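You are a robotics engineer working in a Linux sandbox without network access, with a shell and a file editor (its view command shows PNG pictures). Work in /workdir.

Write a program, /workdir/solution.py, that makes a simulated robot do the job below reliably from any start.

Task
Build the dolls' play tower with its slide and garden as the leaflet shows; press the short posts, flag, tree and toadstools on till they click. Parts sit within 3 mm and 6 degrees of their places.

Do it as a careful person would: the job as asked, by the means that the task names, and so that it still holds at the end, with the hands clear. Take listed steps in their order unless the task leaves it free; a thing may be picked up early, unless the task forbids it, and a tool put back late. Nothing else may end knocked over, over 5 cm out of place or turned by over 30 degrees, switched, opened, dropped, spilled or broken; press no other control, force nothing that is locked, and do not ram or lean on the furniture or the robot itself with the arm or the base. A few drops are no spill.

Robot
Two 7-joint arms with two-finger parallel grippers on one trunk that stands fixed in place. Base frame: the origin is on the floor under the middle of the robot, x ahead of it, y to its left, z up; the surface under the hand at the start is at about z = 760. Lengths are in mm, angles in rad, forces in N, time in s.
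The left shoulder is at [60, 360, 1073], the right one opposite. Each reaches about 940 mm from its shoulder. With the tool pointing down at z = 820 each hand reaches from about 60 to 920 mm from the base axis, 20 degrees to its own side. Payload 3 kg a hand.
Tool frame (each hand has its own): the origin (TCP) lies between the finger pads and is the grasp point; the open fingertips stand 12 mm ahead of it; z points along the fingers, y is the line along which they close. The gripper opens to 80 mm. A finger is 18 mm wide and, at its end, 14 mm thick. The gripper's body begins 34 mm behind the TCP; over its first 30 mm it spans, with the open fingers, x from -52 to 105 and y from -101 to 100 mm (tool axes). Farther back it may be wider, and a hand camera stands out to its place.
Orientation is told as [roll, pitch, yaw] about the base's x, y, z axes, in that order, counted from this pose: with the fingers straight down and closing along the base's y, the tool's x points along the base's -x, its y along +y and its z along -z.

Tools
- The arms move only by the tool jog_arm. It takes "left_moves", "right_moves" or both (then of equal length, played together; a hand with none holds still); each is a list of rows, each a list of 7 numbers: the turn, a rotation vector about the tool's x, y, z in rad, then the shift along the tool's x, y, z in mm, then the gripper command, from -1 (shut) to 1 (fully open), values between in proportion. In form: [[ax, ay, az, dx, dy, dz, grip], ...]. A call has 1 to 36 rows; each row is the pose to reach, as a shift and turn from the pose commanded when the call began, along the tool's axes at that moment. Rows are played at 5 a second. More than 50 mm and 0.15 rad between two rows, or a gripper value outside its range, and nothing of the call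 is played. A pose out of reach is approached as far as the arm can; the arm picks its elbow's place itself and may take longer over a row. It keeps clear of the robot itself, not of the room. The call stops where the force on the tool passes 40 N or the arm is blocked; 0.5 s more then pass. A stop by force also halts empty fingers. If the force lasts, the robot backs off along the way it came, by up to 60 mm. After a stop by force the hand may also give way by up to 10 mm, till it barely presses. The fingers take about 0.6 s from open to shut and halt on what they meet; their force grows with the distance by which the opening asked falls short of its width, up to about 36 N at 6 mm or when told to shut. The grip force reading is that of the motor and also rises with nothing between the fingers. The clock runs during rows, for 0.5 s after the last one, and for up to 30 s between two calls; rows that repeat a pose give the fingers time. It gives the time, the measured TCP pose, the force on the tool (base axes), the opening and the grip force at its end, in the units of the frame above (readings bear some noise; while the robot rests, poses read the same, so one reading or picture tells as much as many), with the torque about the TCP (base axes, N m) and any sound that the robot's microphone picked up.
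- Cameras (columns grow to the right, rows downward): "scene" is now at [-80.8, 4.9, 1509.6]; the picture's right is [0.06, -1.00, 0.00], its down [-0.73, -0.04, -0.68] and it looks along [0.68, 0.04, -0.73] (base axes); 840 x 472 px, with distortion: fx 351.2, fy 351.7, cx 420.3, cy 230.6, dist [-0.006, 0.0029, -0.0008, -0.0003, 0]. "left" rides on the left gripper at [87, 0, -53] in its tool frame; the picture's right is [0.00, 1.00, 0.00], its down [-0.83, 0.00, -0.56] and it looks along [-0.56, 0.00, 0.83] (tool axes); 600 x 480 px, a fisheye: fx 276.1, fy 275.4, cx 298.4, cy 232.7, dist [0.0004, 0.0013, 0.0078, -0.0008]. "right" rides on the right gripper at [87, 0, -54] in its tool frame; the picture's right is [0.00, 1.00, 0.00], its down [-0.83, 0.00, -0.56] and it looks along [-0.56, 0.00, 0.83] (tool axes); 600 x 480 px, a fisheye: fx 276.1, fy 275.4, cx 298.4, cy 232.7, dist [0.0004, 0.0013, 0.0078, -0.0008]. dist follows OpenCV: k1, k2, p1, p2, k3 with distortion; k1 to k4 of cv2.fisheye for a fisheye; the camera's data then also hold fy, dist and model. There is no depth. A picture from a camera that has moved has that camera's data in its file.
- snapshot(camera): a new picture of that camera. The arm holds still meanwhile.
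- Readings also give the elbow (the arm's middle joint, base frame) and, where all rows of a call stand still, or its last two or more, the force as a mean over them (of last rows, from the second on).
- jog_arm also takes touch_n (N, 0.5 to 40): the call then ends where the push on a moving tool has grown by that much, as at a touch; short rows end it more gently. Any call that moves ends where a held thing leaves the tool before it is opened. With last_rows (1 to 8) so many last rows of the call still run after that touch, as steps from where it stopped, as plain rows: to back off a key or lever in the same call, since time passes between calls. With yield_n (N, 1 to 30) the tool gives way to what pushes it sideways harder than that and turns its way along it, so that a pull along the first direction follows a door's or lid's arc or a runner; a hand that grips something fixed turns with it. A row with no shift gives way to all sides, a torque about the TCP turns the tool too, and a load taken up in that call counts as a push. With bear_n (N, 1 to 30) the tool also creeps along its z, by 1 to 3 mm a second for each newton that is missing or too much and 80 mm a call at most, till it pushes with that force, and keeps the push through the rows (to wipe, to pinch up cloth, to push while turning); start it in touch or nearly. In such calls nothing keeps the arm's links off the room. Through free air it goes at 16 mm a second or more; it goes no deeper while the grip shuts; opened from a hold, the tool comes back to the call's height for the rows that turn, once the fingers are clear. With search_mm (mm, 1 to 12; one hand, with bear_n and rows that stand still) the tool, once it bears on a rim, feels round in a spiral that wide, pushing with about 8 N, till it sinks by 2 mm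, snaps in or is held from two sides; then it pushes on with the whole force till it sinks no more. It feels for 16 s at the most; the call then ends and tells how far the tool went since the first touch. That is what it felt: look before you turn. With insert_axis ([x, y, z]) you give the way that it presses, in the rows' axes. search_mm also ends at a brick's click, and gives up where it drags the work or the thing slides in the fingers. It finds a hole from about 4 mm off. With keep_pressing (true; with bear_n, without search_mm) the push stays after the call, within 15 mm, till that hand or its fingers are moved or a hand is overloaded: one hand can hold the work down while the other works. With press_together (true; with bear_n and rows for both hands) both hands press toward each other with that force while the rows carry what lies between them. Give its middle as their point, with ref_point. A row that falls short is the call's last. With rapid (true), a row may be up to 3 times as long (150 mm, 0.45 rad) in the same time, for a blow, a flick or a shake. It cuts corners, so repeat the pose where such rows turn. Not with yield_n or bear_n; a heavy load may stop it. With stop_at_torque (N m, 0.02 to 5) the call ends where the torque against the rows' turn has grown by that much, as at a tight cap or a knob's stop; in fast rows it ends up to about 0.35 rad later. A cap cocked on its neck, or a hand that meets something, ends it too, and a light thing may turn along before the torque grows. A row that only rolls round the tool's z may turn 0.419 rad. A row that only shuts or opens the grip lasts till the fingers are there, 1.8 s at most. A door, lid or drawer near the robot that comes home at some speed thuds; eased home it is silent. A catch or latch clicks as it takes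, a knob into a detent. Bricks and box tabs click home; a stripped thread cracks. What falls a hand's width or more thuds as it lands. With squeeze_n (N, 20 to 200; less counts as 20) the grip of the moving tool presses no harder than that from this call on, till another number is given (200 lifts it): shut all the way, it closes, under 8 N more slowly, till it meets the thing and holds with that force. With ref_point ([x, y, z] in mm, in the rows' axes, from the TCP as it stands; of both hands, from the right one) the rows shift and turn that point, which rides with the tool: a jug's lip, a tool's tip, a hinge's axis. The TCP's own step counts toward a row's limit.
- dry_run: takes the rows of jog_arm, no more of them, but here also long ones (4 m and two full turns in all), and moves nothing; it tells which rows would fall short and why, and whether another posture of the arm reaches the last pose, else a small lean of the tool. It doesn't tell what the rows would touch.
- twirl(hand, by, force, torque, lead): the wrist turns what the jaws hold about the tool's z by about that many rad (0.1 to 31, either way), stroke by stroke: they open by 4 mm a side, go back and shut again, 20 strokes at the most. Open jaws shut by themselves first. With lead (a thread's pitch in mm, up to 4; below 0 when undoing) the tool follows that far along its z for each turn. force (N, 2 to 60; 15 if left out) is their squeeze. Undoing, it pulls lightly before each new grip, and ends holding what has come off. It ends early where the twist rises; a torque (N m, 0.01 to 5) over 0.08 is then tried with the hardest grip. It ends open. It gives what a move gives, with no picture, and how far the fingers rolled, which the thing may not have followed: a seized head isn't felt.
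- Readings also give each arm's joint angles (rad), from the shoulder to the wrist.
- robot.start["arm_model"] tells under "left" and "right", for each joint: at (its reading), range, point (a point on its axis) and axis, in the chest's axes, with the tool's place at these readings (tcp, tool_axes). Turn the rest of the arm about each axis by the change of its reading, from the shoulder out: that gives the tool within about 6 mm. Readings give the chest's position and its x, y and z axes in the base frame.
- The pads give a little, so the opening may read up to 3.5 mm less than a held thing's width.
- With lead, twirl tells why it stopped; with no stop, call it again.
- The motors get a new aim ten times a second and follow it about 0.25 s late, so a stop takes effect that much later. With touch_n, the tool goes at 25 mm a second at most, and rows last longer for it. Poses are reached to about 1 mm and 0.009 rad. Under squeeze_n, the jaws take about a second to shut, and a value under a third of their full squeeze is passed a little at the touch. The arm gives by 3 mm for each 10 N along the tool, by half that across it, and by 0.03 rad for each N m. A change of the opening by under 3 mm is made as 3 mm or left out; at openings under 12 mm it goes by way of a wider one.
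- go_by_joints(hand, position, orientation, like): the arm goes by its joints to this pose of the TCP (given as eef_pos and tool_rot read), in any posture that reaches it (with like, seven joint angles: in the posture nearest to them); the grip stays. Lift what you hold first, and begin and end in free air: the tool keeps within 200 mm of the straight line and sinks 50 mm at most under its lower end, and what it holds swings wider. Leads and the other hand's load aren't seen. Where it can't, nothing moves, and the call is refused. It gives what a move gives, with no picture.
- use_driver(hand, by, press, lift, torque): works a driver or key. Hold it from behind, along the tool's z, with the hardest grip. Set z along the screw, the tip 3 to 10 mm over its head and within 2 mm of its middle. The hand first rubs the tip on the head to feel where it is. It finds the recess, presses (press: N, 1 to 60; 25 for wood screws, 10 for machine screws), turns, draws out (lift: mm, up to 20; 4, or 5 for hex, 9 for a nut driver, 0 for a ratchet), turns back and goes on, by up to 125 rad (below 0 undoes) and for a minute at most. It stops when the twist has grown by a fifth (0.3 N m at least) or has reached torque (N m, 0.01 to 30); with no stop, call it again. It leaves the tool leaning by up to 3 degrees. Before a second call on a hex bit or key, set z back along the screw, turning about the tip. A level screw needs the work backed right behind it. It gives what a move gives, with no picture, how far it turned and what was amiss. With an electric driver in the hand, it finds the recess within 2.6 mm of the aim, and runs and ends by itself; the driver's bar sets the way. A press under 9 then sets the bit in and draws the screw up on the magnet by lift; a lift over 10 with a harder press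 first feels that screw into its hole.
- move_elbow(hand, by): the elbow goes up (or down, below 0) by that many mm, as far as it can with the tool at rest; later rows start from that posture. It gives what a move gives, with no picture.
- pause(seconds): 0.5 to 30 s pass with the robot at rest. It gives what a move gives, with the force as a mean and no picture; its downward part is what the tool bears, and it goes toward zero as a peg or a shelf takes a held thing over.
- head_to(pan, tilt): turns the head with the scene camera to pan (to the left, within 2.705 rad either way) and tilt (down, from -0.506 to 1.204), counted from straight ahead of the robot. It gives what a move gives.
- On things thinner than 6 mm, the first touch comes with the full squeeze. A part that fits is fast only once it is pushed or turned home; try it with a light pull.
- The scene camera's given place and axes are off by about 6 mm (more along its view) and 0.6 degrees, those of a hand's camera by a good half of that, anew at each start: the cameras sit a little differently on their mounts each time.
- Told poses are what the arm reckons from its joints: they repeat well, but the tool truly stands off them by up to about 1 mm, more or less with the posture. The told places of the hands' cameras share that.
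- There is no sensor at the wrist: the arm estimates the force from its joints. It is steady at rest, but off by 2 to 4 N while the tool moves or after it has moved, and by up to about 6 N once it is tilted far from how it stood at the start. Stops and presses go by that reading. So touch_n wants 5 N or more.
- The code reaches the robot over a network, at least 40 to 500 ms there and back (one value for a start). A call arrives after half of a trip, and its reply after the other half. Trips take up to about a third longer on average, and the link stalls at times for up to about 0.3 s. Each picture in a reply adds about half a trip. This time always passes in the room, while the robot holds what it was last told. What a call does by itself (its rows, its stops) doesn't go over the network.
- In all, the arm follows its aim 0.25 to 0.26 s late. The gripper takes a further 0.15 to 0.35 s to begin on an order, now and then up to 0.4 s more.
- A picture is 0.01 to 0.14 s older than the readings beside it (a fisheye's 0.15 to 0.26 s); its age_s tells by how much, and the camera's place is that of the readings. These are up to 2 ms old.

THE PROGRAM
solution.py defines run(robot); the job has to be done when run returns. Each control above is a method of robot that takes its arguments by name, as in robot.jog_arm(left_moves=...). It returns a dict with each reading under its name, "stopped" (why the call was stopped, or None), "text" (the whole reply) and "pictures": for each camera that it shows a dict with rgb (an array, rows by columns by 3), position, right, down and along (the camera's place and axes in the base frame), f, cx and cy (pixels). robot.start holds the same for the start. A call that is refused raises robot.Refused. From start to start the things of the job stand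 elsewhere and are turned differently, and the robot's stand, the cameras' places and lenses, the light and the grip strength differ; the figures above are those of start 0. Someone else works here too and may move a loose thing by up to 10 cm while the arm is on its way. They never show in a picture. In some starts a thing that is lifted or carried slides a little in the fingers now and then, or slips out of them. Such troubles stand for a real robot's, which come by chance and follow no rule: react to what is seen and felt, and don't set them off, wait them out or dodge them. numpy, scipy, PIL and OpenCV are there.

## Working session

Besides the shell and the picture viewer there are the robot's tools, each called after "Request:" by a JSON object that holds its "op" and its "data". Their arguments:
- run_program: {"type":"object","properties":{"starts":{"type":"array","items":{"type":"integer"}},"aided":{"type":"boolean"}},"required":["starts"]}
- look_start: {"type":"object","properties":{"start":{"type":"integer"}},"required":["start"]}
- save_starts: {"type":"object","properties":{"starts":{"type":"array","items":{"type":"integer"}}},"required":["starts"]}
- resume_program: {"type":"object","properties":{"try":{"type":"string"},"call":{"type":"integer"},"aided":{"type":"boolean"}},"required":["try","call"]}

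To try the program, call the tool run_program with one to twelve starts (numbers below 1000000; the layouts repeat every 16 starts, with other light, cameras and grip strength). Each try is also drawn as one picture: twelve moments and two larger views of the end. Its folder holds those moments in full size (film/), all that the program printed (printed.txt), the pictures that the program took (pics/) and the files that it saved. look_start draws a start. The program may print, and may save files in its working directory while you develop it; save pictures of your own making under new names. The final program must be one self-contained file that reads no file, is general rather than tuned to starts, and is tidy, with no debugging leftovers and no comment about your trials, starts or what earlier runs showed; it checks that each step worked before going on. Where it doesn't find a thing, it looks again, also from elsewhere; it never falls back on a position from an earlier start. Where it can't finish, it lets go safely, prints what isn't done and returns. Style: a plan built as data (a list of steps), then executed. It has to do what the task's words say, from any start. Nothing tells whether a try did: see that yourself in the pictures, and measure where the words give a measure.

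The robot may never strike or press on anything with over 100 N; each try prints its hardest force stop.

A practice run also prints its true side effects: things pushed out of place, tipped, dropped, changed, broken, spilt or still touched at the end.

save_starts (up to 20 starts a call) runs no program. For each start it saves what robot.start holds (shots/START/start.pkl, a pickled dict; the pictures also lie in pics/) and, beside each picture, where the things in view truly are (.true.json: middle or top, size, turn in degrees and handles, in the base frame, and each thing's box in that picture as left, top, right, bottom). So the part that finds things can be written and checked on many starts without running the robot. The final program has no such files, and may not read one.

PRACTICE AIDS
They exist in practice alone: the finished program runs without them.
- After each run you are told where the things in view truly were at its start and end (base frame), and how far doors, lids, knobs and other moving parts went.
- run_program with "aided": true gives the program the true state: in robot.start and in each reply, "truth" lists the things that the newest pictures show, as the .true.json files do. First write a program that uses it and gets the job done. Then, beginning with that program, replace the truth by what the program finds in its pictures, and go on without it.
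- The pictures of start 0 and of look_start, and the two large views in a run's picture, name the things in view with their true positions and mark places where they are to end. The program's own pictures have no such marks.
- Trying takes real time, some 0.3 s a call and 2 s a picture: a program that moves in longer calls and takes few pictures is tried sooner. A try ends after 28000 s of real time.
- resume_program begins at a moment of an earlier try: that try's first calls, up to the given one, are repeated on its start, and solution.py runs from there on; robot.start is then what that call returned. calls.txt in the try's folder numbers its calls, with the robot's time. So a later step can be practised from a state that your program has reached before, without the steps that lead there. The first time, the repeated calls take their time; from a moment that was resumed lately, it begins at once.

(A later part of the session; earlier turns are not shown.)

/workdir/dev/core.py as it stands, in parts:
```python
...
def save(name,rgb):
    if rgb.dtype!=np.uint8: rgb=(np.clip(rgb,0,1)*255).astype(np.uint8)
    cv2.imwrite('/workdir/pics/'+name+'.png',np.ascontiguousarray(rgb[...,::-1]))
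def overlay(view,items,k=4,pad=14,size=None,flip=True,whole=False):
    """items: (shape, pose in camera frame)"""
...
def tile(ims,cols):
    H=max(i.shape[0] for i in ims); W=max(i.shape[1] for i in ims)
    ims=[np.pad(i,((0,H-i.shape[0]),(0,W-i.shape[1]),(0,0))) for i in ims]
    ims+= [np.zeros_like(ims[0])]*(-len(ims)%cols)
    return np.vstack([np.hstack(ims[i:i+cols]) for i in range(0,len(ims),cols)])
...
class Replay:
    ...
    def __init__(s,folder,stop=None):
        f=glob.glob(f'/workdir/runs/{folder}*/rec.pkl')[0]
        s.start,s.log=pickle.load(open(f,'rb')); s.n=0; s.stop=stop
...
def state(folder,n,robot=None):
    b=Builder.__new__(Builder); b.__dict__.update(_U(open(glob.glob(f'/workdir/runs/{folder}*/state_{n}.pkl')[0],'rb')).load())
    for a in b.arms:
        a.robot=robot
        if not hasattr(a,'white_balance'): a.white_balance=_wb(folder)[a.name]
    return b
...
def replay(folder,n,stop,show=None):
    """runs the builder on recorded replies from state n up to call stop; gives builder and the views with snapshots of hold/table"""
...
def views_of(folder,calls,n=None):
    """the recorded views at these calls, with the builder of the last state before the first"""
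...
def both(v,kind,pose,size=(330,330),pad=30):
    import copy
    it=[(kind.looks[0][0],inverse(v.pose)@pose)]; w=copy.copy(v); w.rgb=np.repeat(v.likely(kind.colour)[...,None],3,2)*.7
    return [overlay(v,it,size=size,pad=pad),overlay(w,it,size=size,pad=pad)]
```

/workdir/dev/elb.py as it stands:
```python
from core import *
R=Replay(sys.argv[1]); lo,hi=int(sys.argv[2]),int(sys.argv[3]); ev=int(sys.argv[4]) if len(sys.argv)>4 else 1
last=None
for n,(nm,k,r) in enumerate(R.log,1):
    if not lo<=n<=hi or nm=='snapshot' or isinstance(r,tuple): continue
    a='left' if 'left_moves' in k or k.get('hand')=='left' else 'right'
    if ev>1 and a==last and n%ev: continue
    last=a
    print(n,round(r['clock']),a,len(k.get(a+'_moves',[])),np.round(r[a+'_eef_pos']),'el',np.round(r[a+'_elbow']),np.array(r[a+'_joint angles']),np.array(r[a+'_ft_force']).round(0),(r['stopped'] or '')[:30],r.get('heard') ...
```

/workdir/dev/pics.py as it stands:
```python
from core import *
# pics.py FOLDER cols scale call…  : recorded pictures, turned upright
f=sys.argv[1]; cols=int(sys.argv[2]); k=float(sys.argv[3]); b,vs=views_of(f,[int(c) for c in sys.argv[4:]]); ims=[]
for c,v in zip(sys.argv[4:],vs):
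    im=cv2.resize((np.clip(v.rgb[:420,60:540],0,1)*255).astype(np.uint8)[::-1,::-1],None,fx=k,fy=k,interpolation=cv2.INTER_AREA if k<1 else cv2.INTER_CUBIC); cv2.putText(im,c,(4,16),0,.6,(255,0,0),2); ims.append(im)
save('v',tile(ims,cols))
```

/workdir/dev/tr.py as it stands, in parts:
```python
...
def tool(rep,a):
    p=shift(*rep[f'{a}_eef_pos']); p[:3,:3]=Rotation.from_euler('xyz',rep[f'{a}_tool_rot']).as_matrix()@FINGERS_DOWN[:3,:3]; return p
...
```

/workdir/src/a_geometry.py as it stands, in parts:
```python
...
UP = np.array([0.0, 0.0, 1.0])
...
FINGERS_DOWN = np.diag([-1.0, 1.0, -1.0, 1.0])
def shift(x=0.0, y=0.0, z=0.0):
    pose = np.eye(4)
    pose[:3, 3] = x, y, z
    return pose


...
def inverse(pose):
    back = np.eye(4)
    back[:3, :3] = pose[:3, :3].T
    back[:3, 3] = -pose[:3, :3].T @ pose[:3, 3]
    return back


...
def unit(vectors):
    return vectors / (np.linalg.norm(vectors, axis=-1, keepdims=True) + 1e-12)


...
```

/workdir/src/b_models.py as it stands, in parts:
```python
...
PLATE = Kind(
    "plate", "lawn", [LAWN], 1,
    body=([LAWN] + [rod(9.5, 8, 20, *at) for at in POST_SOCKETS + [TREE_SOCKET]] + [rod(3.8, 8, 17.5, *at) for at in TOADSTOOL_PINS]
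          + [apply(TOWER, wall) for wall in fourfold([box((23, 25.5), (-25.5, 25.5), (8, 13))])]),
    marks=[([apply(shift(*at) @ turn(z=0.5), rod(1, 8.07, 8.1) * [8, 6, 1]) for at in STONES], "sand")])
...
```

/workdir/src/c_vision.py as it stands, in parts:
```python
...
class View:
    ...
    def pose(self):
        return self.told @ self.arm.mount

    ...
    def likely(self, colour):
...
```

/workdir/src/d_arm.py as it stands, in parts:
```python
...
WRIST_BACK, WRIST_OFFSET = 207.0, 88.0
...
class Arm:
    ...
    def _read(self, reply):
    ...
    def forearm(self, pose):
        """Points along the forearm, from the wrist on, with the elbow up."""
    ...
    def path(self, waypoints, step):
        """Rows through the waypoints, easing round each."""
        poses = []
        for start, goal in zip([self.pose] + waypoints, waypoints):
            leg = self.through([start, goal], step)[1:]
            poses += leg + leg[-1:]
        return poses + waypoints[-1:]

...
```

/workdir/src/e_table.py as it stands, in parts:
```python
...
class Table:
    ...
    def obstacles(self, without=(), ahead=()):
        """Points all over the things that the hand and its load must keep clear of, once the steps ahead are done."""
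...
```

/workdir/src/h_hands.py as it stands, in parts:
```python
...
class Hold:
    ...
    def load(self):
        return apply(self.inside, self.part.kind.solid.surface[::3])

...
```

```bash
cd /workdir/dev; cat > elb2.py <<'EOF'
from core import *
for f in sorted(glob.glob('/workdir/runs/01[567]_start*')):
    R=Replay(os.path.basename(f)+'/.. /'[:0]) if 0 else None
    start,log=pickle.load(open(f+'/rec.pkl','rb'))
    for a in ('left','right'):
        sh=np.add(start['chest position'],start['arm_model'][a]['point'][1])
        rows=[]
        for n,(nm,k,r) in enumerate(log,1):
            if isinstance(r,tuple) or a+'_moves' not in k: continue
            P=shift(*r[a+'_eef_pos']); P[:3,:3]=Rotation.from_euler('xyz',r[a+'_tool_rot']).as_matrix()@FINGERS_DOWN[:3,:3]
            w=P[:3,3]-WRIST_BACK*P[:3,2]; ax=unit(w-sh); e=np.array(r[a+'_elbow'])-sh; e=unit(e-ax*(e@ax)); up=unit(UP-ax*ax[2])
            rows.append((n,math.degrees(math.atan2(np.cross(up,e)@ax,e@up)),r[a+'_elbow'][2],*r[a+'_joint angles']))
        if not rows: continue
        rows=np.array(rows); fl=np.abs(rows[:,3])>1.25
        print(os.path.basename(f),a,len(rows),'flipped',fl.sum(),'first',rows[fl,0][:1],'swivel normal',np.percentile(rows[~fl,1],[0,5,50,95,100]).round(),'flipped',np.percentile(rows[fl,1],[0,5,50,95,100]).round() if fl.any() else '','minz',rows[:,2].min().round())
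print(start['arm_model']['left']['range'],start['arm_model']['left']['point'][:3])
EOF
python elb2.py; python elb.py 017_start25 850 870; python elb.py 017_start25 412 470 2
```

```text
015_start0 left 182 flipped 8 first [372.] swivel normal [-40. -28.  -9.   5.  88.] flipped [37. 37. 64. 83. 84.] minz 1050.0
015_start0 right 77 flipped 12 first [123.] swivel normal [-67. -26.  12.  52.  52.] flipped [-73. -73. -54.  47.  48.] minz 1087.0
015_start4 left 211 flipped 2 first [741.] swivel normal [-59. -20.   5.  22.  25.] flipped [-50. -50. -49. -47. -47.] minz 1162.0
015_start4 right 297 flipped 60 first [582.] swivel normal [-12.  -5.  10.  43.  63.] flipped [-45. -41. -32.  54.  64.] minz 1206.0
015_start7 left 198 flipped 29 first [179.] swivel normal [-49. -48. -20.  -3.  39.] flipped [-47.  25.  44.  56.  56.] minz 1076.0
015_start7 right 222 flipped 4 first [497.] swivel normal [-43.  -5.  13.  35.  46.] flipped [-42. -42. -38. -35. -35.] minz 1172.0
015_start9 left 14 flipped 0 first [] swivel normal [-27. -18.  -3.  -0.   0.] flipped  minz 1193.0
015_start9 right 14 flipped 0 first [] swivel normal [-1. -1.  2. 15. 23.] flipped  minz 1193.0
016_start1 left 234 flipped 28 first [554.] swivel normal [-62. -55. -17.  14.  18.] flipped [-50. -49.  -2.  46.  46.] minz 1123.0
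016_start1 right 252 flipped 67 first [222.] swivel normal [-30.  -7.  12.  46.  62.] flipped [-55. -54. -29.  49.  61.] minz 1122.0
016_start2 left 320 flipped 112 first [103.] swivel normal [-63. -33.  -6.  39.  51.] flipped [-51. -47.  47.  52.  52.] minz 1140.0
016_start2 right 151 flipped 16 first [620.] swivel normal [-15. -13.  14.  41.  63.] flipped [ 4.  4. 42. 50. 50.] minz 1148.0
016_start3 left 274 flipped 28 first [549.] swivel normal [-63. -60.  -5.   8.  18.] flipped [-48. -48. -45. -41. -41.] minz 1147.0
016_start3 right 363 flipped 201 first [513.] swivel normal [-61. -58.   4.  37.  41.] flipped [-72. -69. -59. -42. -24.] minz 1125.0
016_start5 left 202 flipped 0 first [] swivel normal [-26. -12.   1.  17.  30.] flipped  minz 1105.0
016_start5 right 302 flipped 160 first [505.] swivel normal [-52.   2.  19.  49.  58.] flipped [-65. -60. -39. -18.  49.] minz 1109.0
017_start1 left 199 flipped 10 first [123.] swivel normal [-77. -67. -52.  -6.  21.] flipped [-65. -64. -60. -44. -41.] minz 1098.0
017_start1 right 249 flipped 167 first [219.] swivel normal [-70. -67.  12.  21.  31.] flipped [-83. -79. -64. -25. -24.] minz 1085.0
017_start18 left 292 flipped 9 first [156.] swivel normal [-75. -65. -34.  -3.  32.] flipped [-54. -54. -48.   2.  33.] minz 1114.0
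017_start18 right 88 flipped 0 first [] swivel normal [-6. -5.  7. 15. 26.] flipped  minz 1164.0
017_start19 left 199 flipped 0 first [] swivel normal [-44. -39. -12.  -1.  19.] flipped  minz 1152.0
017_start19 right 186 flipped 2 first [561.] swivel normal [-1.  0. 17. 37. 53.] flipped [43. 43. 46. 48. 48.] minz 1150.0
017_start22 left 312 flipped 68 first [531.] swivel normal [-33. -22. -12.   1.  39.] flipped [19. 30. 39. 47. 55.] minz 1149.0
017_start22 right 190 flipped 2 first [530.] swivel normal [-22.  -1.  35.  56.  66.] flipped [49. 49. 54. 59. 59.] minz 1132.0
017_start24 left 351 flipped 57 first [172.] swivel normal [-54. -41. -25.  -7.   1.] flipped [ 2. 37. 48. 78. 83.] minz 1078.0
017_start24 right 86 flipped 0 first [] swivel normal [-22.   2.  16.  36.  41.] flipped  minz 1130.0
017_start25 left 336 flipped 127 first [445.] swivel normal [-47. -42.   2.  30.  31.] flipped [-57. -53.  63.  66.  67.] minz 1099.0
017_start25 right 251 flipped 176 first [209.] swivel normal [-31. -15.  15.  41.  44.] flipped [-89. -88. -52. -18.  48.] minz 1121.0
[[-2.86234, 2.86234], [-1.72788, 1.72788], [-2.86234, 2.86234], [0.10472, 3.03687], [-2.86234, 2.86234], [-0.57596, 3.12414], [-3.64774, 2.07694]] [[60.0, 360.0, 0.0], [60.0, 360.0, 0.0], [84.5, 355.3, 315.0]]
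850 2212 left 2 [ 604. -226.  889.] el [ 330.  221. 1193.] [ 0.29  0.99  0.71  1.38 -0.94  0.64  0.53] [1. 0. 0.]  
852 2218 left 29 [ 380.  518. 1103.] el [ -95.  567. 1273.] [-2.46  1.06  2.28  2.52 -0.74  1.51  0.69] [ 1. -1.  1.]  
853 2224 right 22 [588.  16. 999.] el [ 121.  -43. 1125.] [-1.51 -1.46  1.37  1.66  1.44  1.76  0.69] [ 1. -2.  0.]  
855 2228 right 14 [ 592.  -17. 1002.] el [ 137.  -51. 1145.] [-1.56 -1.38  1.42  1.63  1.31  1.78 -0.65] [ 0. -1. -1.]  
857 2232 right 17 [ 625.  -36. 1040.] el [ 150.  -66. 1182.] [-1.6  -1.25  1.45  1.61  1.25  1.66 -2.16] [-0. -2.  1.]  
859 2236 right 16 [ 623.   -3. 1024.] el [ 114.  -61. 1193.] [-1.48 -1.19  1.53  1.73  1.27  1.39 -3.61] [ 1. -0.  1.]  
861 2251 right 36 [ 391. -487. 1097.] el [ 198.  -78. 1164.] [-1.81 -1.44  0.93  2.49  0.98  1.83 -1.09] [ 0. -1.  2.]  
862 2253 right 4 [ 380. -520. 1100.] el [ 229.  -95. 1162.] [-1.93 -1.44  0.94  2.47  0.97  1.84 -0.92] [ 1. -2.  0.]  
863 2260 left 29 [ 604. -227.  893.] el [ 326.  217. 1198.] [ 0.32  0.97  0.67  1.39 -0.9   0.62  0.52] [ 1.  0. -0.]  
865 2261 left 2 [ 604. -227.  893.] el [ 326.  217. 1198.] [ 0.32  0.97  0.67  1.38 -0.9   0.62  0.52] [ 1.  0. -0.]  
867 2268 left 28 [ 383.  520. 1101.] el [ -92.  570. 1272.] [-2.44  1.06  2.26  2.51 -0.74  1.51  0.68] [0. 0. 1.]  
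413 969 left 2 [611.   5. 965.] el [ 264.  311. 1323.] [-0.    0.48  0.65  1.82 -0.39  0.88 -2.72] [0. 0. 0.]  
416 979 left 2 [589. -17. 900.] el [ 244.  231. 1310.] [ 0.61  0.5   0.02  1.82 -0.02  0.82  1.37] [ 2. -0.  0.]  
418 984 left 17 [594.  17. 922.] el [ 255.  263. 1316.] [ 0.38  0.48  0.21  1.79 -0.11  0.97  0.07] [ 1.  0. -0.]  
420 988 left 16 [627.  34. 960.] el [ 262.  295. 1321.] [ 0.15  0.47  0.42  1.76 -0.23  0.96 -1.39] [ 0. -0.  0.]  
422 992 left 17 [623.   0. 904.] el [ 290.  308. 1299.] [ 0.02  0.58  0.59  1.86 -0.55  0.68 -2.61] [ 1.  1. -0.]  
424 1001 left 36 [ 407.  456. 1099.] el [ -16.  230. 1363.] [-0.8  -0.7   0.45  2.58  0.32  1.2  -0.64] [ 1. -0. -1.]  
426 1008 right 22 [550. -14. 950.] el [ 114. -133. 1302.] [-1.47 -0.67  1.96  1.96  0.74  1.03  0.89] [-0.  0.  2.]  
428 1012 right 14 [552. -46. 951.] el [ 148. -178. 1330.] [-1.68 -0.49  2.16  1.97  0.47  1.04 -0.31] [-1. -0.  1.]  
430 1016 right 16 [586. -66. 949.] el [ 175. -212. 1341.] [-1.93 -0.4   2.4   1.99  0.34  0.87 -1.76] [-2. -2.  1.]  
432 1021 right 16 [583. -32. 953.] el [ 166. -221. 1349.] [-1.93 -0.34  2.48  2.08  0.31  0.63 -3.17] [-1. -1.  2.]  
434 1031 right 36 [526. -17. 931.] el [  79. -103. 1274.] [-1.33 -0.82  1.82  2.04  0.93  1.09  0.78] [-1. -1.  3.]  
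444 1056 right 5 [ 380. -520. 1100.] el [ -99. -547. 1288.] [-2.53  1.01  2.3   2.53 -0.7   1.45  0.63] [1. 0. 3.]  
445 1062 left 24 [528.   5. 901.] el [  91.   97. 1265.] [-1.39 -0.83  1.92  2.01  0.95  1.03  0.77] [0. 1. 2.]  
454 1087 left 9 [648. 310. 934.] el [ 216.  145. 1262.] [-1.89 -0.87  1.81  1.99  0.96  1.12  0.79] [ 3. -0.  2.]  
456 1091 left 8 [647. 310. 874.] el [ 235.  139. 1238.] [-1.96 -0.93  1.93  2.    1.05  1.04  0.75] [ 1. -1.  3.]  
458 1095 left 10 [647. 311. 829.] el [ 249.  135. 1217.] [-2.01 -0.99  2.01  1.98  1.12  0.99  0.72] [ 2. -1.  2.]  
460 1098 left 4 [647. 311. 843.] el [ 244.  136. 1224.] [-1.99 -0.97  1.99  1.99  1.11  1.    0.72] [ 0. -2. -0.]  
468 1115 left 11 [610.  10. 901.] el [ 178.  126. 1268.] [-1.78 -0.76  2.21  1.77  0.73  0.98 -0.68] [2. 1. 2.]  
470 1118 left 12 [611.   9. 898.] el [ 179.  125. 1266.] [-1.79 -0.77  2.22  1.77  0.73  0.98 -0.68] [ 0. -0.  2.] stopped in row 9 (left hand):  
```

View /workdir/pics/v.png

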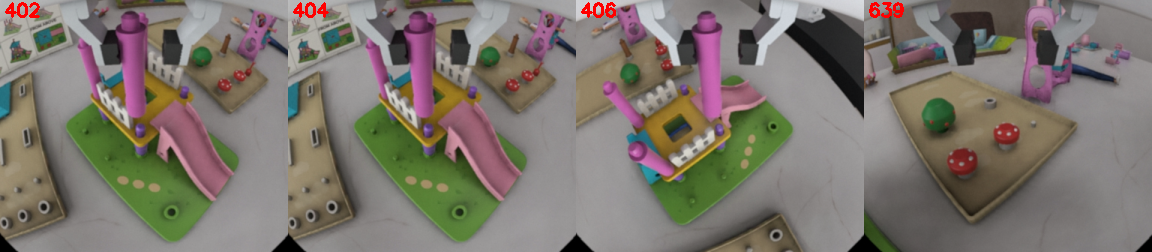

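```bash
cd /workdir/dev; python - <<'EOF'
from core import *
R=Replay('017_start25')
for n in range(398,414):
    nm,k,r=R.log[n-1]
    tp=[t for t in r.get('truth',[]) if t['name']=='tall post']
    print(n,nm,r.get('left_width'),r.get('left_grip_force'),k.get('left_moves',[[0]*7])[-1][-1],[np.round(t['centre']).astype(int).tolist() for t in tp])
EOF
python pics.py 017_start25 4 0.8 396 404 406 408 410 412 414 639
```

```text
398 jog_arm 14.5 42.1 -1.0 [[648, 310, 808], [610, 7, 897], [687, 25, 878], [706, -53, 878]]
399 jog_arm 14.5 42.0 -1.0 [[648, 310, 808], [609, 7, 896], [687, 25, 878], [706, -53, 878]]
400 jog_arm 14.5 42.0 -1.0 [[648, 310, 808], [610, 7, 878], [687, 25, 878], [706, -53, 878]]
401 jog_arm 14.5 41.9 -1.0 [[648, 310, 808], [609, 7, 878], [687, 25, 878], [706, -53, 878]]
402 jog_arm 26.4 0.1 -0.35 [[648, 310, 808], [612, 10, 879], [689, 26, 878], [707, -52, 878]]
403 jog_arm 26.4 0.1 -0.35 [[648, 310, 808], [612, 12, 923], [689, 27, 878], [706, -51, 878]]
404 snapshot None None 0 [[648, 310, 808], [612, 12, 923], [689, 27, 878], [706, -51, 878]]
405 jog_arm 26.4 0.0 -0.35 [[648, 310, 808], [617, 8, 942], [689, 27, 878], [706, -51, 878]]
406 snapshot None None 0 [[648, 310, 808], [617, 8, 943], [689, 27, 878], [706, -51, 878]]
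407 jog_arm 26.4 0.1 -0.35 [[648, 310, 808], [553, 25, 776], [689, 27, 878], [706, -51, 878]]
408 snapshot None None 0 [[648, 310, 808], [553, 25, 776], [689, 27, 878], [706, -51, 878]]
409 jog_arm 26.4 0.1 -0.35 [[648, 310, 808], [553, 25, 776], [689, 27, 878], [706, -51, 878]]
410 snapshot None None 0 [[648, 310, 808], [553, 25, 776], [689, 27, 878], [706, -51, 878]]
411 jog_arm 26.4 0.1 -0.35 [[648, 310, 808], [553, 25, 776], [689, 27, 878], [706, -51, 878]]
412 snapshot None None 0 [[648, 310, 808], [553, 25, 776], [689, 27, 878], [706, -51, 878]]
413 jog_arm 26.4 0.0 -0.35 [[648, 310, 808], [553, 25, 776], [689, 27, 878], [706, -51, 878]]
```

```bash
cd /workdir; grep -n "state crown" -A 40 runs/017_start1/trace.txt | cut -c1-200; echo; grep -n "state short post 4" -A 12 runs/017_start24/trace.txt | cut -c1-200; for s in 1 25 18 19 22 24; do echo "== $s"; awk '/\] state /{if(n>1)printf "%s:%d ",name,n; name=$3" "$4" "$5; n=0} /\] lined /{n++} END{if(n>1)printf "%s:%d",name,n; print ""}' runs/017_start$s/trace.txt; grep -c SLID runs/017_start$s/trace.txt; grep -h "touched\|short \[\|search\|elsewhere\|moved\|unsure" runs/017_start$s/trace.txt | grep -v "unsure plate 0.0" | cut -c1-120; done
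```

```text
415:[577] state crown
416-[577] == crown crown right 8 8 (0, 0, 24) 0.3
417-[582] part [-0.1  -0.21  0.09  0.    0.    0.02] 0.71 0.82 379
418-[587] hold [-0.4  0.1 -0.2] [ 0.  -0.  -0.1] 0.34 0.47 105 [ 1.9  0.5 -3.9] [ 0.1  0.3 -0.1] 0.42 0.59 110 SLID
419-[587] plate [ 0.03 -0.03 -0.45] [-0.01 -0.02 -0.02] 0.88 500
420-[587] host [-0.17 -1.29  0.09] [ 0.01  0.01 -0.  ] 0.88 122
421-[587] off [-0.86  0.56 53.79] 0.2
422-[589] hold [ 0.4  0.3 -0.2] [0. 0. 0.] 0.41 0.64 107 
423-[589] plate [-0.05  0.04 -0.31] [-0.02 -0.01  0.02] 0.88 954
424-[589] host [-0.24 -0.98  0.  ] [-0.01 -0.02 -0.01] 0.91 232
425-[589] off [-0.99  0.1  22.73] 0.3
426-[591] hold [ 0.1 -0.2 -0. ] [ 0.  -0.  -0.1] 0.36 0.68 102 [ 0.4 -0.2 -1.2] [ 0.2  4.6 -0. ] 0.50 0.75 137 SLID
427-[591] plate [ 0.04 -0.19 -0.21] [-0.02 -0.01 -0.04] 0.88 923
428-[591] host [-0.02 -0.79 -0.03] [-0.01 -0.   -0.03] 0.96 253
429-[591] off [ 1.39 -1.33 11.69] 4.3
430-[594] lined [ 0.09 -0.1  13.25] 0.2
431-[595] sunk [0.49 0.6  2.25] [0.1 0.9 0.3]
432-[597] press 18 -6.7 [2.3 4.  2.6]
433-[602] plate [-0.75 -1.28  0.16] [-0.02  0.03  0.46] 0.84 793
434-[602] placed crown [-0.46  0.22  2.64] [-0.25 -0.02 -0.49] 0.78 0.86 436 plate [696.39 -29.52 760.  ]
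435-[608] plate [ 0.61 -0.38  0.09] [-0.04  0.03 -0.05] 0.83 1127
436-[608] placed crown [-0.53  0.23  2.59] [-0.18 -0.01  0.19] 0.85 0.9 640 plate [696.66 -29.42 760.  ]
437-[608] TROUBLE the crown does not sit in its place
438-[610] == crown crown right 6 8 (0, 0, 24) 0.3
439-[614] part [ 0.16  0.09 -0.28 -0.    0.    0.02] 0.83 0.88 439
440-[619] hold [ 0.4  0.  -0.1] [-0.  -0.1  0. ] 0.46 0.58 141 
441-[619] plate [ 1.46 -0.51 -0.58] [ 0.01 -0.03  0.02] 0.93 555
442-[619] host [-0.29 -1.51  0.11] [-0.02 -0.02 -0.01] 0.9 155
443-[619] off [-0.7  -0.38 59.62] 0.1
444-[621] hold [ 0.8 -0.1 -0.9] [-0.  -0.   0.1] 0.57 0.67 176 
445-[621] plate [ 0.11  0.24 -0.45] [ 0.   -0.03  0.08] 0.94 957
446-[621] host [-0.37 -1.53  0.21] [-0.03 -0.05 -0.02] 0.88 340
447-[621] off [ 0.15  0.96 21.67] 0.2
448-[623] hold [ 0.7  0.  -0.8] [-0.   0.   0.1] 0.57 0.60 175 
449-[623] plate [ 0.18  0.08 -0.41] [-0.   -0.02 -0.08] 0.9 919
450-[623] host [-0.48 -1.56  0.18] [-0.09 -0.03 -0.02] 0.9 371
451-[623] off [-0.14 -0.29 13.25] 0.2
452-[623] lined [-0.14 -0.29 13.25] 0.2
453-[624] sunk [-0.25 -1.22  8.49] [-1.   0.1 -0.4]
454-[625] heard snap
455-[627] sunk [-1.17 -1.43  0.99] [-0.3  1.1  0.4]

92:[171] state short post 4
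93-[171] == short post short post 4 left 8 8 (0, 0, 50) 0.2
94-[175] part [ 0.12 -0.05 -0.08  0.   -0.    0.  ] 0.93 0.95 427
95-[179] heard thud
96-[179] TROUBLE stopped in row 16 (left hand): the held thing left the tool; the commanded pose is now the measured one
97-[199] locate short post [605. 116. 780.] | 953 [642. 113. 776.] 91 0.94 1.00 | 784 [642. 113. 775.] 90 0.94 1.00 | 424 [563. 120. 776.] 91 0.72 0.85
98-[199] == short post short post 4 left 24 72 (0, 0, 67) 7.3
99-[203] part [-0.03  0.2  -0.01  0.    0.   -0.  ] 0.92 1.0 335
100-[204] touched 3.2 [-0.2 -2.6  0.4]
101-[209] hold [-0.2 -0.1  0.1] [ 0. -0.  0.] 0.96 1.00 42 
102-[209] plate [ 0.97 -2.26  0.18] [-0.02  0.01  0.46] 0.91 625
103-[209] off [ 1.14  1.44 61.22] 0.4
104-[211] hold [-0.2  0.   0.1] [-0. -0.  0.] 1.00 1.00 42 
== 1
railing 1 :2 trunk  :14 crown  :2
6
[96] elsewhere railing [ -12.68 -111.32   -3.99] 0.31 0.42 0.71
[489] search [6.12 0.33 1.44] None
== 25
ladder  :2 tall post 3:2 tall post 4:14 flag  :3 
6
[93] unsure deck 0.35 0.45 169 13
[217] unsure plate 0.76 0.15 138 4
[227] elsewhere railing [33.84 29.99 -0.03] 0.34 0.47 0.91
[546] search [2.82 6.   1.93] None
== 18
tall post 3:2 
5
== 19

0
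[72] unsure deck 0.31 0.36 157 13
[117] unsure deck 0.35 0.39 131 14
[117] elsewhere railing [-0.16  4.04  0.09] 0.5 0.75 0.66
[121] unsure deck 0.27 0.39 128 14
[170] unsure deck 0.3 0.38 205 11
== 22
ladder  :5 railing 1 :2 tall post 1:6 tall post 2:2 trunk  :2 toadstool 1 :14 toadstool 2 :5 
0
[78] unsure short post 0.35 0.98 58 7
[127] unsure railing 0.48 0.51 282 6
[201] unsure railing 0.5 0.49 203 8
[590] search [-0.25  1.85 -0.54] stopped in row 2 (left hand): it sank and bears again, or is held from two sides; the c
[645] unsure crown 0.49 0.53 307 5
== 24
short post 4:14 trunk  :2 
1
[204] touched 3.2 [-0.2 -2.6  0.4]
[263] search [5.28 3.16 2.65] None
[325] unsure railing 0.37 0.83 241 10
```

```bash
cd /workdir/dev; cat > t46.py <<'EOF'
from core import *
import io,contextlib
folder,n,stop,name=sys.argv[1],int(sys.argv[2]),int(sys.argv[3]),sys.argv[4]
with contextlib.redirect_stdout(io.StringIO()): b,seen=replay(folder,n,stop)
ims=[]
for k in [int(x) for x in sys.argv[5:]] or seen:
    v,things=seen[k]
    c=[(np.linalg.norm(p[:3,3]-v.tool[:3,3]),kd,p) for kd,p in things if kd.name==name]
    _,kd,p=min(c,key=lambda x:x[0])
    ims+=both(v,kd,p,size=(300,300),pad=20)
save('v',tile(ims,6)); print(list(seen))
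EOF
python t46.py 017_start1 577 592 crown 582 587 591; cp ../pics/v.png ../pics/a.png; grep -n "state trunk" -A 50 ../runs/017_start1/trace.txt | cut -c1-170
```

```text
302:[425] state trunk
303-[425] == trunk trunk right 8 8 (0, 0, 42) 0.4
304-[430] part [-0.06  0.28  0.15  0.    0.   -0.01] 0.95 0.96 403
305-[435] hold [-0.7 -0.1 -0.2] [-0.3  0.3 -0.1] 0.87 0.93 263 
306-[435] plate [-0.1   0.42 -0.36] [ 0.   -0.02  0.31] 0.82 486
307-[435] off [-0.28 -0.2  61.37] 0.2
308-[437] hold [-0.7 -0.1 -0.2] [-0.4  0.2 -0.1] 0.90 0.97 275 
309-[437] plate [ 0.28  0.04 -0.22] [-0.01 -0.   -0.06] 0.8 844
310-[437] off [ 0.03 -0.28 25.49] 0.2
311-[439] hold [-1.  -0.  -0.2] [-0.3  0.3 -0. ] 0.94 0.94 280 
312-[439] plate [ 0.32  0.13 -0.22] [-0.   -0.01  0.01] 0.83 764
313-[439] off [-0.54  0.21 15.29] 0.4
314-[442] lined [-0.69 -0.05 16.04] 0.3
315-[443] sunk [-0.99  0.15 10.04] [-0.7 -0.3  0.1]
316-[445] sunk [-1.54 -0.3  10.04] [ 0.  -0.5  0.9]
317-[445] lined [ 0.22  0.09 10.04] 0.1
318-[446] sunk [-1.64 -0.2   9.84] [ 0.  -0.4  0.9]
319-[448] lined [-0.09 -0.09 15.34] 0.1
320-[449] sunk [ 1.52  0.69 12.04] [-0.7 -0.1  0.4]
321-[452] lined [-0.07 -0.07 15.44] 0.3
322-[453] sunk [-1.04 -1.13 10.64] [-0.4  0.3  0.1]
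323-[456] lined [ 0.4  -0.59 15.15] 0.3
324-[457] sunk [ 0.38  1.25 11.34] [0.2 0.2 0.1]
325-[460] lined [ 0.44  0.11 15.75] 0.4
326-[461] sunk [-0.93  0.97  9.85] [-0.7  1.  -0.3]
327-[463] lined [-0.04 -0.24 15.34] 0.2
328-[464] sunk [ 0.76 -0.93 11.74] [-0.5  0.7 -0.5]
329-[467] lined [-0.9   0.14 15.74] 0.3
330-[468] sunk [-4.42 -0.64 11.94] [-0.4 -0.8 -1.1]
331-[469] lined [-0.13  0.01 15.34] 0.2
332-[470] sunk [ 3.68  0.89 11.94] [-0.2 -0.1  0.2]
333-[471] lined [-0.28 -0.16 15.74] 0.2
334-[472] sunk [-2.42 -1.71 11.34] [-0.7  0.1  0.4]
335-[475] lined [ 0.35 -0.56 15.54] 0.2
336-[476] sunk [ 2.48  1.59 12.04] [ 0.4 -0.1  0. ]
337-[479] lined [ 0.04  0.65 14.74] 0.3
338-[480] sunk [-2.37  1.29 10.45] [-0.4  0.6 -0.1]
339-[483] lined [-0.02  0.23 15.54] 0.4
340-[484] sunk [ 2.92 -0.16 11.94] [-0.9  0.2 -0.3]
341-[487] lined [-0.13  0.31 15.84] 0.3
342-[488] sunk [-0.23  0.41  2.24] [-0.2  1.4  0.1]
343-[489] search [6.12 0.33 1.44] None
344-[490] heard snap
345-[490] sunk [ 5.84 -2.02  0.65] [-2.2  1.  -0.1]
346-[495] plate [ 1.66  0.23 -0.1 ] [-0.07  0.04  0.03] 0.82 949
347-[495] placed trunk [-1.13  0.69  1.57] [ 0.01  0.22 -0.28] 0.92 0.95 348 plate [699.99 -28.52 760.  ]
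348-[495] state flag
349-[495] == flag None right 16 16 (0, 0, 9) 3.5
350-[499] part [-0.09  0.24  0.1  -0.    0.    0.01] 0.98 0.98 381
351-[504] hold [-0.2  0.  -0.3] [-0.1  0.   0. ] 0.77 1.00 150 
352-[504] off [ 1.19  0.38 49.79] 0.2Traceback (most recent call last):
  File "/workdir/dev/t46.py", line 7, in <module>
    v,things=seen[k]
             ~~~~^^^
KeyError: 582
```

```bash
cd /workdir/dev; cat > t47.py <<'EOF'
from core import *
ims=[]
b,vs=views_of('017_start25',[217,639]); 
for v in vs:
    it=[(PLATE.looks[0][0],inverse(v.pose)@b.table.plate.pose)]
    if v is vs[1]: b=state('017_start25',636); it=[(PLATE.looks[0][0],inverse(v.pose)@b.table.plate.pose)]
    w=copy(v); w.rgb=np.repeat(v.likely('lawn')[...,None],3,2)*.7
    ims+=[overlay(v,it,size=(450,360),whole=True),overlay(w,it,size=(450,360),whole=True)]
b,vs=views_of('017_start1',[587,591])
for v in vs:
    w=copy(v); w.rgb=np.repeat(v.likely('leaf')[...,None],3,2)*.7
    ims+=[overlay(v,[],size=(450,360),whole=True),overlay(w,[],size=(450,360),whole=True)]
save('v',tile(ims,4))
EOF
python t47.py
```

```text
Traceback (most recent call last):
  File "/workdir/dev/t47.py", line 9, in <module>
    b,vs=views_of('017_start1',[587,591])
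         ~~~~~~~~^^^^^^^^^^^^^^^^^^^^^^^^
  File "/workdir/dev/core.py", line 111, in views_of
    while R.log[c-1-base][0]!='snapshot': c+=1
          ~~~~~^^^^^^^^^^
IndexError: list index out of range
```

```bash
cd /workdir/dev; sed -i 's#runs/{folder}\*/#runs/{folder}/#g' core.py; grep -n "runs/" pics.py ev2.py | head; python t47.py
```

```text
ev2.py:31:        R=Replay(f); tr=open(f'/workdir/runs/{f}/trace.txt').read().split('\n')
```

View /workdir/pics/v.png

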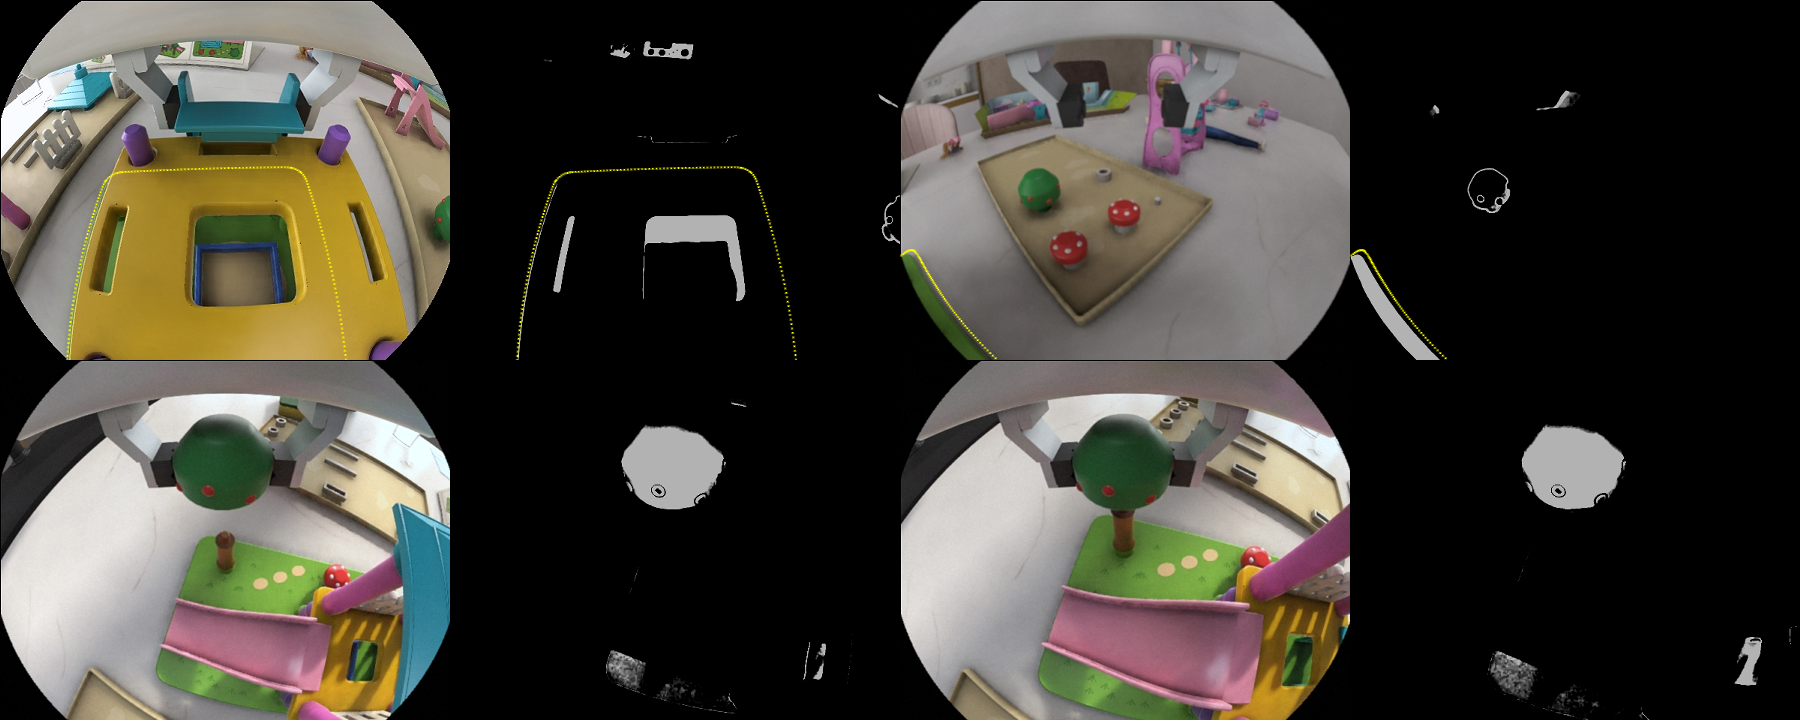

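```bash
cd /workdir/dev; cat > fore.py <<'EOF'
from core import *
for f in sorted(glob.glob('/workdir/runs/'+sys.argv[1]+'_start*')):
    name=os.path.basename(f); start,log=pickle.load(open(f+'/rec.pkl','rb'))
    ns=sorted(int(x.split('state_')[1][:-4]) for x in glob.glob(f+'/state_*.pkl'))
    if not ns: continue
    out=[]; cur=None
    for n,(nm,k,r) in enumerate(log,1):
        m=max([x for x in ns if x<=n] or [ns[0]])
        if m!=cur:
            cur=m; b=state(name,m); P=b.table.obstacles(); T=cKDTree(P); C=cKDTree(np.vstack([b.table.clutter,[0,0,0]]))
        if isinstance(r,tuple) or nm=='snapshot': continue
        for a in b.arms:
            if a.name+'_moves' not in k: continue
            a._read({**r,'heard':None}); e=np.array(r[a.name+'_elbow']); ax=a.pose[:3,2]; w0=a.pose[:3,3]-WRIST_BACK*ax
            d=e-w0; w=w0+88*unit(d-ax*(d@ax)); seg=w+np.outer(np.linspace(0,1,14),e-w)
            u=unit(w0-a.shoulder); q=e-a.shoulder; q=unit(q-u*(q@u)); up=unit(UP-u*u[2]); sw=math.degrees(math.atan2(np.cross(up,q)@u,q@up))
            out.append((round(T.query(seg)[0].min()),round(T.query(a.forearm(a.pose))[0].min()),n,a.name,round(sw),round(C.query(seg)[0].min())))
    print(name,sorted(out)[:2],'clutter',sorted(out,key=lambda o:o[-1])[0])
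EOF
python fore.py '01[567]'
```

```text
015_start0 [(136, 138, 194, 'left', -20, 207), (136, 138, 195, 'left', -20, 207)] clutter (167, 165, 74, 'right', 16, 95)
015_start4 [(134, 134, 200, 'left', 2, 205), (135, 134, 201, 'left', 2, 205)] clutter (164, 164, 68, 'right', 13, 64)
015_start7 [(120, 131, 576, 'left', -47, 266), (120, 131, 577, 'left', -47, 266)] clutter (164, 163, 78, 'right', 15, 75)
015_start9 [(231, 252, 19, 'left', -13, 337), (265, 257, 13, 'left', -4, 385)] clutter (347, 347, 50, 'right', 1, 203)
016_start1 [(120, 120, 381, 'left', 8, 227), (121, 121, 382, 'left', 8, 227)] clutter (163, 163, 89, 'right', 4, 75)
016_start2 [(108, 121, 536, 'left', -35, 216), (108, 121, 537, 'left', -35, 215)] clutter (152, 152, 83, 'right', -2, 98)
016_start3 [(129, 121, 466, 'right', 37, 208), (130, 122, 464, 'right', 38, 207)] clutter (150, 149, 78, 'right', 14, 60)
016_start5 [(90, 92, 327, 'left', 30, 207), (90, 92, 328, 'left', 30, 207)] clutter (206, 206, 460, 'right', 26, 82)
017_start1 [(135, 120, 296, 'left', -60, 204), (135, 120, 297, 'left', -60, 205)] clutter (163, 162, 68, 'right', 21, 67)
017_start18 [(92, 115, 470, 'left', -36, 269), (92, 116, 471, 'left', -36, 269)] clutter (153, 152, 68, 'right', 9, 92)
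017_start19 [(138, 137, 188, 'left', -43, 207), (138, 137, 189, 'left', -43, 207)] clutter (151, 151, 68, 'right', 18, 54)
017_start22 [(134, 167, 634, 'right', 43, 295), (134, 167, 635, 'right', 43, 296)] clutter (165, 163, 74, 'right', 24, 70)
017_start24 [(114, 79, 265, 'left', -13, 223), (115, 131, 563, 'left', 49, 302)] clutter (205, 205, 502, 'right', 15, 80)
017_start25 [(119, 119, 317, 'left', 12, 233), (119, 119, 318, 'left', 12, 233)] clutter (164, 164, 68, 'right', 25, 76)
```

```bash
cd /workdir; show(){ awk -v s="state $2" 'index($0,s){p=1;print;next} /\] state /{p=0} p' runs/$1/trace.txt | grep -v "lined" | cut -c1-150; }; show 017_start22 "toadstool 1"; show 017_start22 "tall post 1"| tail -14; show 017_start24 "short post 4" | tail -32; show 017_start25 "tall post 4"
```

```text
[529] state toadstool 1
[529] == toadstool toadstool 1 left 24 24 (0, 0, 18) 2.7
[534] part [-0.2   0.18  0.1  -0.   -0.   -0.02] 0.75 0.97 229
[539] hold [-0.1  0.3  0. ] [ 0.  -0.1 -0. ] 0.84 0.96 123 
[539] plate [-1.43 -0.63  0.  ] [ 0.01  0.01 -0.26] 0.9 468
[539] off [-12.69   3.68  60.27] 0.1
[541] hold [-0.   0.4 -0.1] [ 0.  0. -0.] 0.85 0.96 123 
[541] plate [-0.15 -0.26  0.27] [ 0.05  0.05 -0.09] 0.91 947
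[541] off [-0.14  0.14 22.58] 0.2
[543] hold [-0.2 -0.1  0. ] [ 0.  -0.1 -0. ] 0.87 0.94 125 
[543] plate [ 0.51 -0.88  0.23] [ 0.03  0.05 -0.06] 0.92 931
[543] off [-1.14  0.51 14.06] 0.4
[545] sunk [0.56 1.41 6.55] [0.8 1.8 0. ]
[547] sunk [0.6  1.47 6.34] [0.4 1.3 0.8]
[550] sunk [-1.36 -0.06  8.66] [0.7 1.7 1.2]
[554] sunk [ 1.98 -0.41  8.45] [ 0.2  0.9 -0.7]
[558] sunk [-0.72 -1.2   8.45] [1.2 1.1 1.4]
[562] sunk [1.07 1.73 6.34] [-0.2  1.6  0.1]
[564] sunk [0.19 1.42 6.85] [0.4 0.7 0.6]
[567] sunk [-0.01 -1.86  8.65] [ 0.2  1.1 -0.1]
[571] sunk [-3.04  1.11  8.55] [1.  1.9 0.7]
[575] sunk [ 3.87 -0.56  8.45] [1.2 1.2 0.4]
[579] sunk [-3.02 -1.13  8.54] [-0.5  1.5  1. ]
[581] sunk [2.98 0.4  8.66] [0.6 1.2 1.8]
[583] sunk [-2.2   2.36  8.74] [-0.2  1.5  1.1]
[587] sunk [ 2.71 -2.09  8.47] [0.  1.7 0.1]
[589] sunk [-0.24  0.91  7.05] [2.9 1.5 1.5]
[590] heard snap
[590] search [-0.25  1.85 -0.54] stopped in row 2 (left hand): it sank and bears again, or is held from two sides; the commanded pose is now the measu
[591] sunk [-0.25  1.85 -0.54] [0.7 1.6 1.2]
[596] plate [-1.26  1.5   0.5 ] [0.04 0.06 0.35] 0.75 765
[596] placed toadstool 1 [-0.64  1.07 -0.12] [-0.03  0.2  -0.19] 0.79 0.88 213 plate [605.64  30.4  760.  ]
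[350] off [-0.23  0.1  28.47] 0.2
[352] hold [-0.1  0.   0.3] [-0.1  0.3 -0. ] 0.79 0.88 224 
[352] plate [ 0.21 -0.09  0.05] [ 0.03  0.01 -0.01] 0.91 1189
[352] host [0.42 0.67 0.12] [ 0.04 -0.04 -0.34] 0.76 334
[352] off [-1.25 -0.16 18.52] 0.3
[355] sunk [ 0.16  0.08 12.09] [ 0.3 -0.3  1. ]
[357] sunk [ 0.13  0.2  11.69] [-0.2  0.6 -0.1]
[361] sunk [-0.91  0.63 11.79] [ 0.2  0.4 -0.7]
[365] sunk [ 0.89 -0.65 13.09] [0.6 0.5 0. ]
[368] sunk [-0.65 -0.36 12.29] [ 0.2  1.8 -0.4]
[372] sunk [ 0.88  0.48 11.79] [-0.6  0.5 -1. ]
[376] sunk [ 0.12  1.54 -0.01] [-0.1  0.1 -0.6]
[382] plate [-0.04  0.24 -0.37] [-0.   -0.02 -0.04] 0.94 1074
[382] placed tall post 1 [0.31 0.1  0.49] [0.13 0.2  0.09] 0.81 0.93 410 plate [608.62  31.21 760.  ]
[203] part [-0.03  0.2  -0.01  0.    0.   -0.  ] 0.92 1.0 335
[204] touched 3.2 [-0.2 -2.6  0.4]
[209] hold [-0.2 -0.1  0.1] [ 0. -0.  0.] 0.96 1.00 42 
[209] plate [ 0.97 -2.26  0.18] [-0.02  0.01  0.46] 0.91 625
[209] off [ 1.14  1.44 61.22] 0.4
[211] hold [-0.2  0.   0.1] [-0. -0.  0.] 1.00 1.00 42 
[211] plate [-0.11  0.16  0.73] [-0.02  0.01  0.  ] 0.96 1293
[211] off [-0.01  0.58 24.96] 0.1
[213] hold [-0.2  0.   0.1] [-0. -0.  0.] 1.00 1.00 42 [1.8 0.  3.8] [ 0.1 -2.   0. ] 0.70 1.00 48 SLID
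[213] plate [ 0.23 -0.02  0.9 ] [-0.04  0.01  0.01] 0.96 1350
[213] off [-3.76 -3.6  18.28] 2.1
[217] sunk [0.   0.11 5.41] [0.  0.7 0.3]
[219] sunk [ 0.51 -0.13  5.28] [-0.2  0.7  0.3]
[221] sunk [ 1.14  1.12 13.64] [ 0.5  0.1 -1.5]
[225] sunk [-0.35 -0.97  5.43] [ 0.9 -1.1  0.7]
[229] sunk [-0.41  0.2  12.13] [ 1.3 -1.   0.2]
[232] sunk [-0.09 -1.46 13.36] [ 0.8 -0.5 -0.8]
[236] sunk [ 0.63 -1.07 13.34] [-0.5  0.6 -1.8]
[239] sunk [-1.49  0.5   5.2 ] [-0.4 -0.3 -0.1]
[241] sunk [ 2.92  2.11 14.88] [ 0.  -0.6 -1.1]
[245] sunk [-2.4  -2.67 14.68] [ 0.7  0.5 -0.4]
[248] sunk [ 0.77  2.06 13.18] [ 0.9  0.2 -0.1]
[252] sunk [-1.22 -3.35 14.88] [ 0.8 -0.9  0.2]
[256] sunk [ 3.4   0.53 14.88] [ 0.4 -0.5  0. ]
[260] sunk [-2.4  -1.17 14.88] [ 1.3 -0.6 -1.4]
[262] sunk [-0.5  -0.17  5.28] [0.6 0.7 1.6]
[263] search [5.28 3.16 2.65] None
[264] sunk [5.3  1.85 2.53] [-0.7  1.7  1. ]
[265] heard snap
[265] press 18 -1.3 [ 0.2 -0.6 -1.3]
[270] plate [ 5.32  2.66 -0.05] [-0.04 -0.06  1.11] 0.93 1486
[270] placed short post 4 [ 1.92 -0.12 -0.88] [-0.15  0.4  -0.08] 0.93 1.0 357 plate [703.79  86.97 760.  ]
[476] state tall post 4
[476] == tall post tall post 4 left 27 64 (0, 0, 45) 7.5
[480] part [-0.44 -0.17  0.09 -0.   -0.    0.  ] 0.87 0.96 394
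[485] hold [-1.  -0.2  1.2] [ 0.1 -0.3  0.1] 0.64 0.98 112 [ 1.7 -0.2  5.2] [ 0.3 -2.5  0. ] 0.80 1.00 150 SLID
[485] plate [-0.4   1.34 -0.14] [-0.01  0.01 -0.48] 0.93 391
[485] host [0. 0. 0.] [0. 0. 0.] 0.0 0
[485] off [-1.6  -1.16 69.28] 2.6
[487] hold [0.2 0.  0.3] [ 0.  -1.1 -0. ] 0.76 1.00 141 
[487] plate [ 0.41 -0.97  0.12] [ 0.01  0.   -0.01] 0.64 478
[487] host [0. 0. 0.] [0. 0. 0.] 0.0 0
[487] off [-1.05  0.68 28.54] 1.3
[489] hold [0.2 0.1 0.3] [ 0.1 -1.7 -0. ] 0.74 0.96 139 
[489] plate [-0.07 -0.52 -0.24] [-0.02 -0.01  0.1 ] 0.92 594
[489] host [0. 0. 0.] [0. 0. 0.] 0.0 0
[489] off [-0.67  0.14 18.86] 0.4
[492] sunk [ 0.34  0.17 16.01] [3.2 0.3 0.2]
[495] sunk [-0.63 -0.08  6.7 ] [ 3.5 -0.5  0.1]
[499] sunk [2.16 1.41 9.85] [ 4.5 -0.5 -2.7]
[501] sunk [1.84 1.26 7.95] [ 4.9 -0.2 -1.5]
[505] sunk [-1.79 -0.77 10.43] [ 3.9 -1.7  1.7]
[507] sunk [ 0.    1.26 11.68] [ 4.2 -0.9  2.1]
[511] sunk [-0.3  -1.74 20.96] [ 3.5 -0.2  1.2]
[515] sunk [ 1.95 -0.44 18.7 ] [2.7 0.1 0. ]
[519] sunk [-3.07 -0.01  9.57] [3.9 0.7 3. ]
[523] sunk [ 2.68  1.31 11.28] [ 4.7 -1.5  1.8]
[527] sunk [-4.63 -2.28 11.46] [ 4.7 -0.1 -1.3]
[530] sunk [ 1.97  2.3  18.55] [ 3.7 -1.   1.8]
[534] sunk [-1.03 -2.97 18.26] [ 3.9 -1.5  1.2]
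[538] sunk [ 2.41 -0.57 16.91] [ 4.8 -0.6  1.7]
[541] sunk [-3.46 -0.21 18.47] [3.9 1.9 1.6]
[545] sunk [ 0.45 -0.06  3.65] [3.5 1.  2.4]
[546] search [2.82 6.   1.93] None
[547] sunk [3.36 5.93 1.74] [ 1.9 -2.6 -0.3]
[553] plate [-5.69  3.49 -0.04] [-0.03 -0.01  7.81] 0.82 926
[553] placed tall post 4 [0.07 1.64 1.66] [-0.24 -0.19 -0.17] 0.81 0.98 386 plate [610.75  -3.99 760.  ]
```

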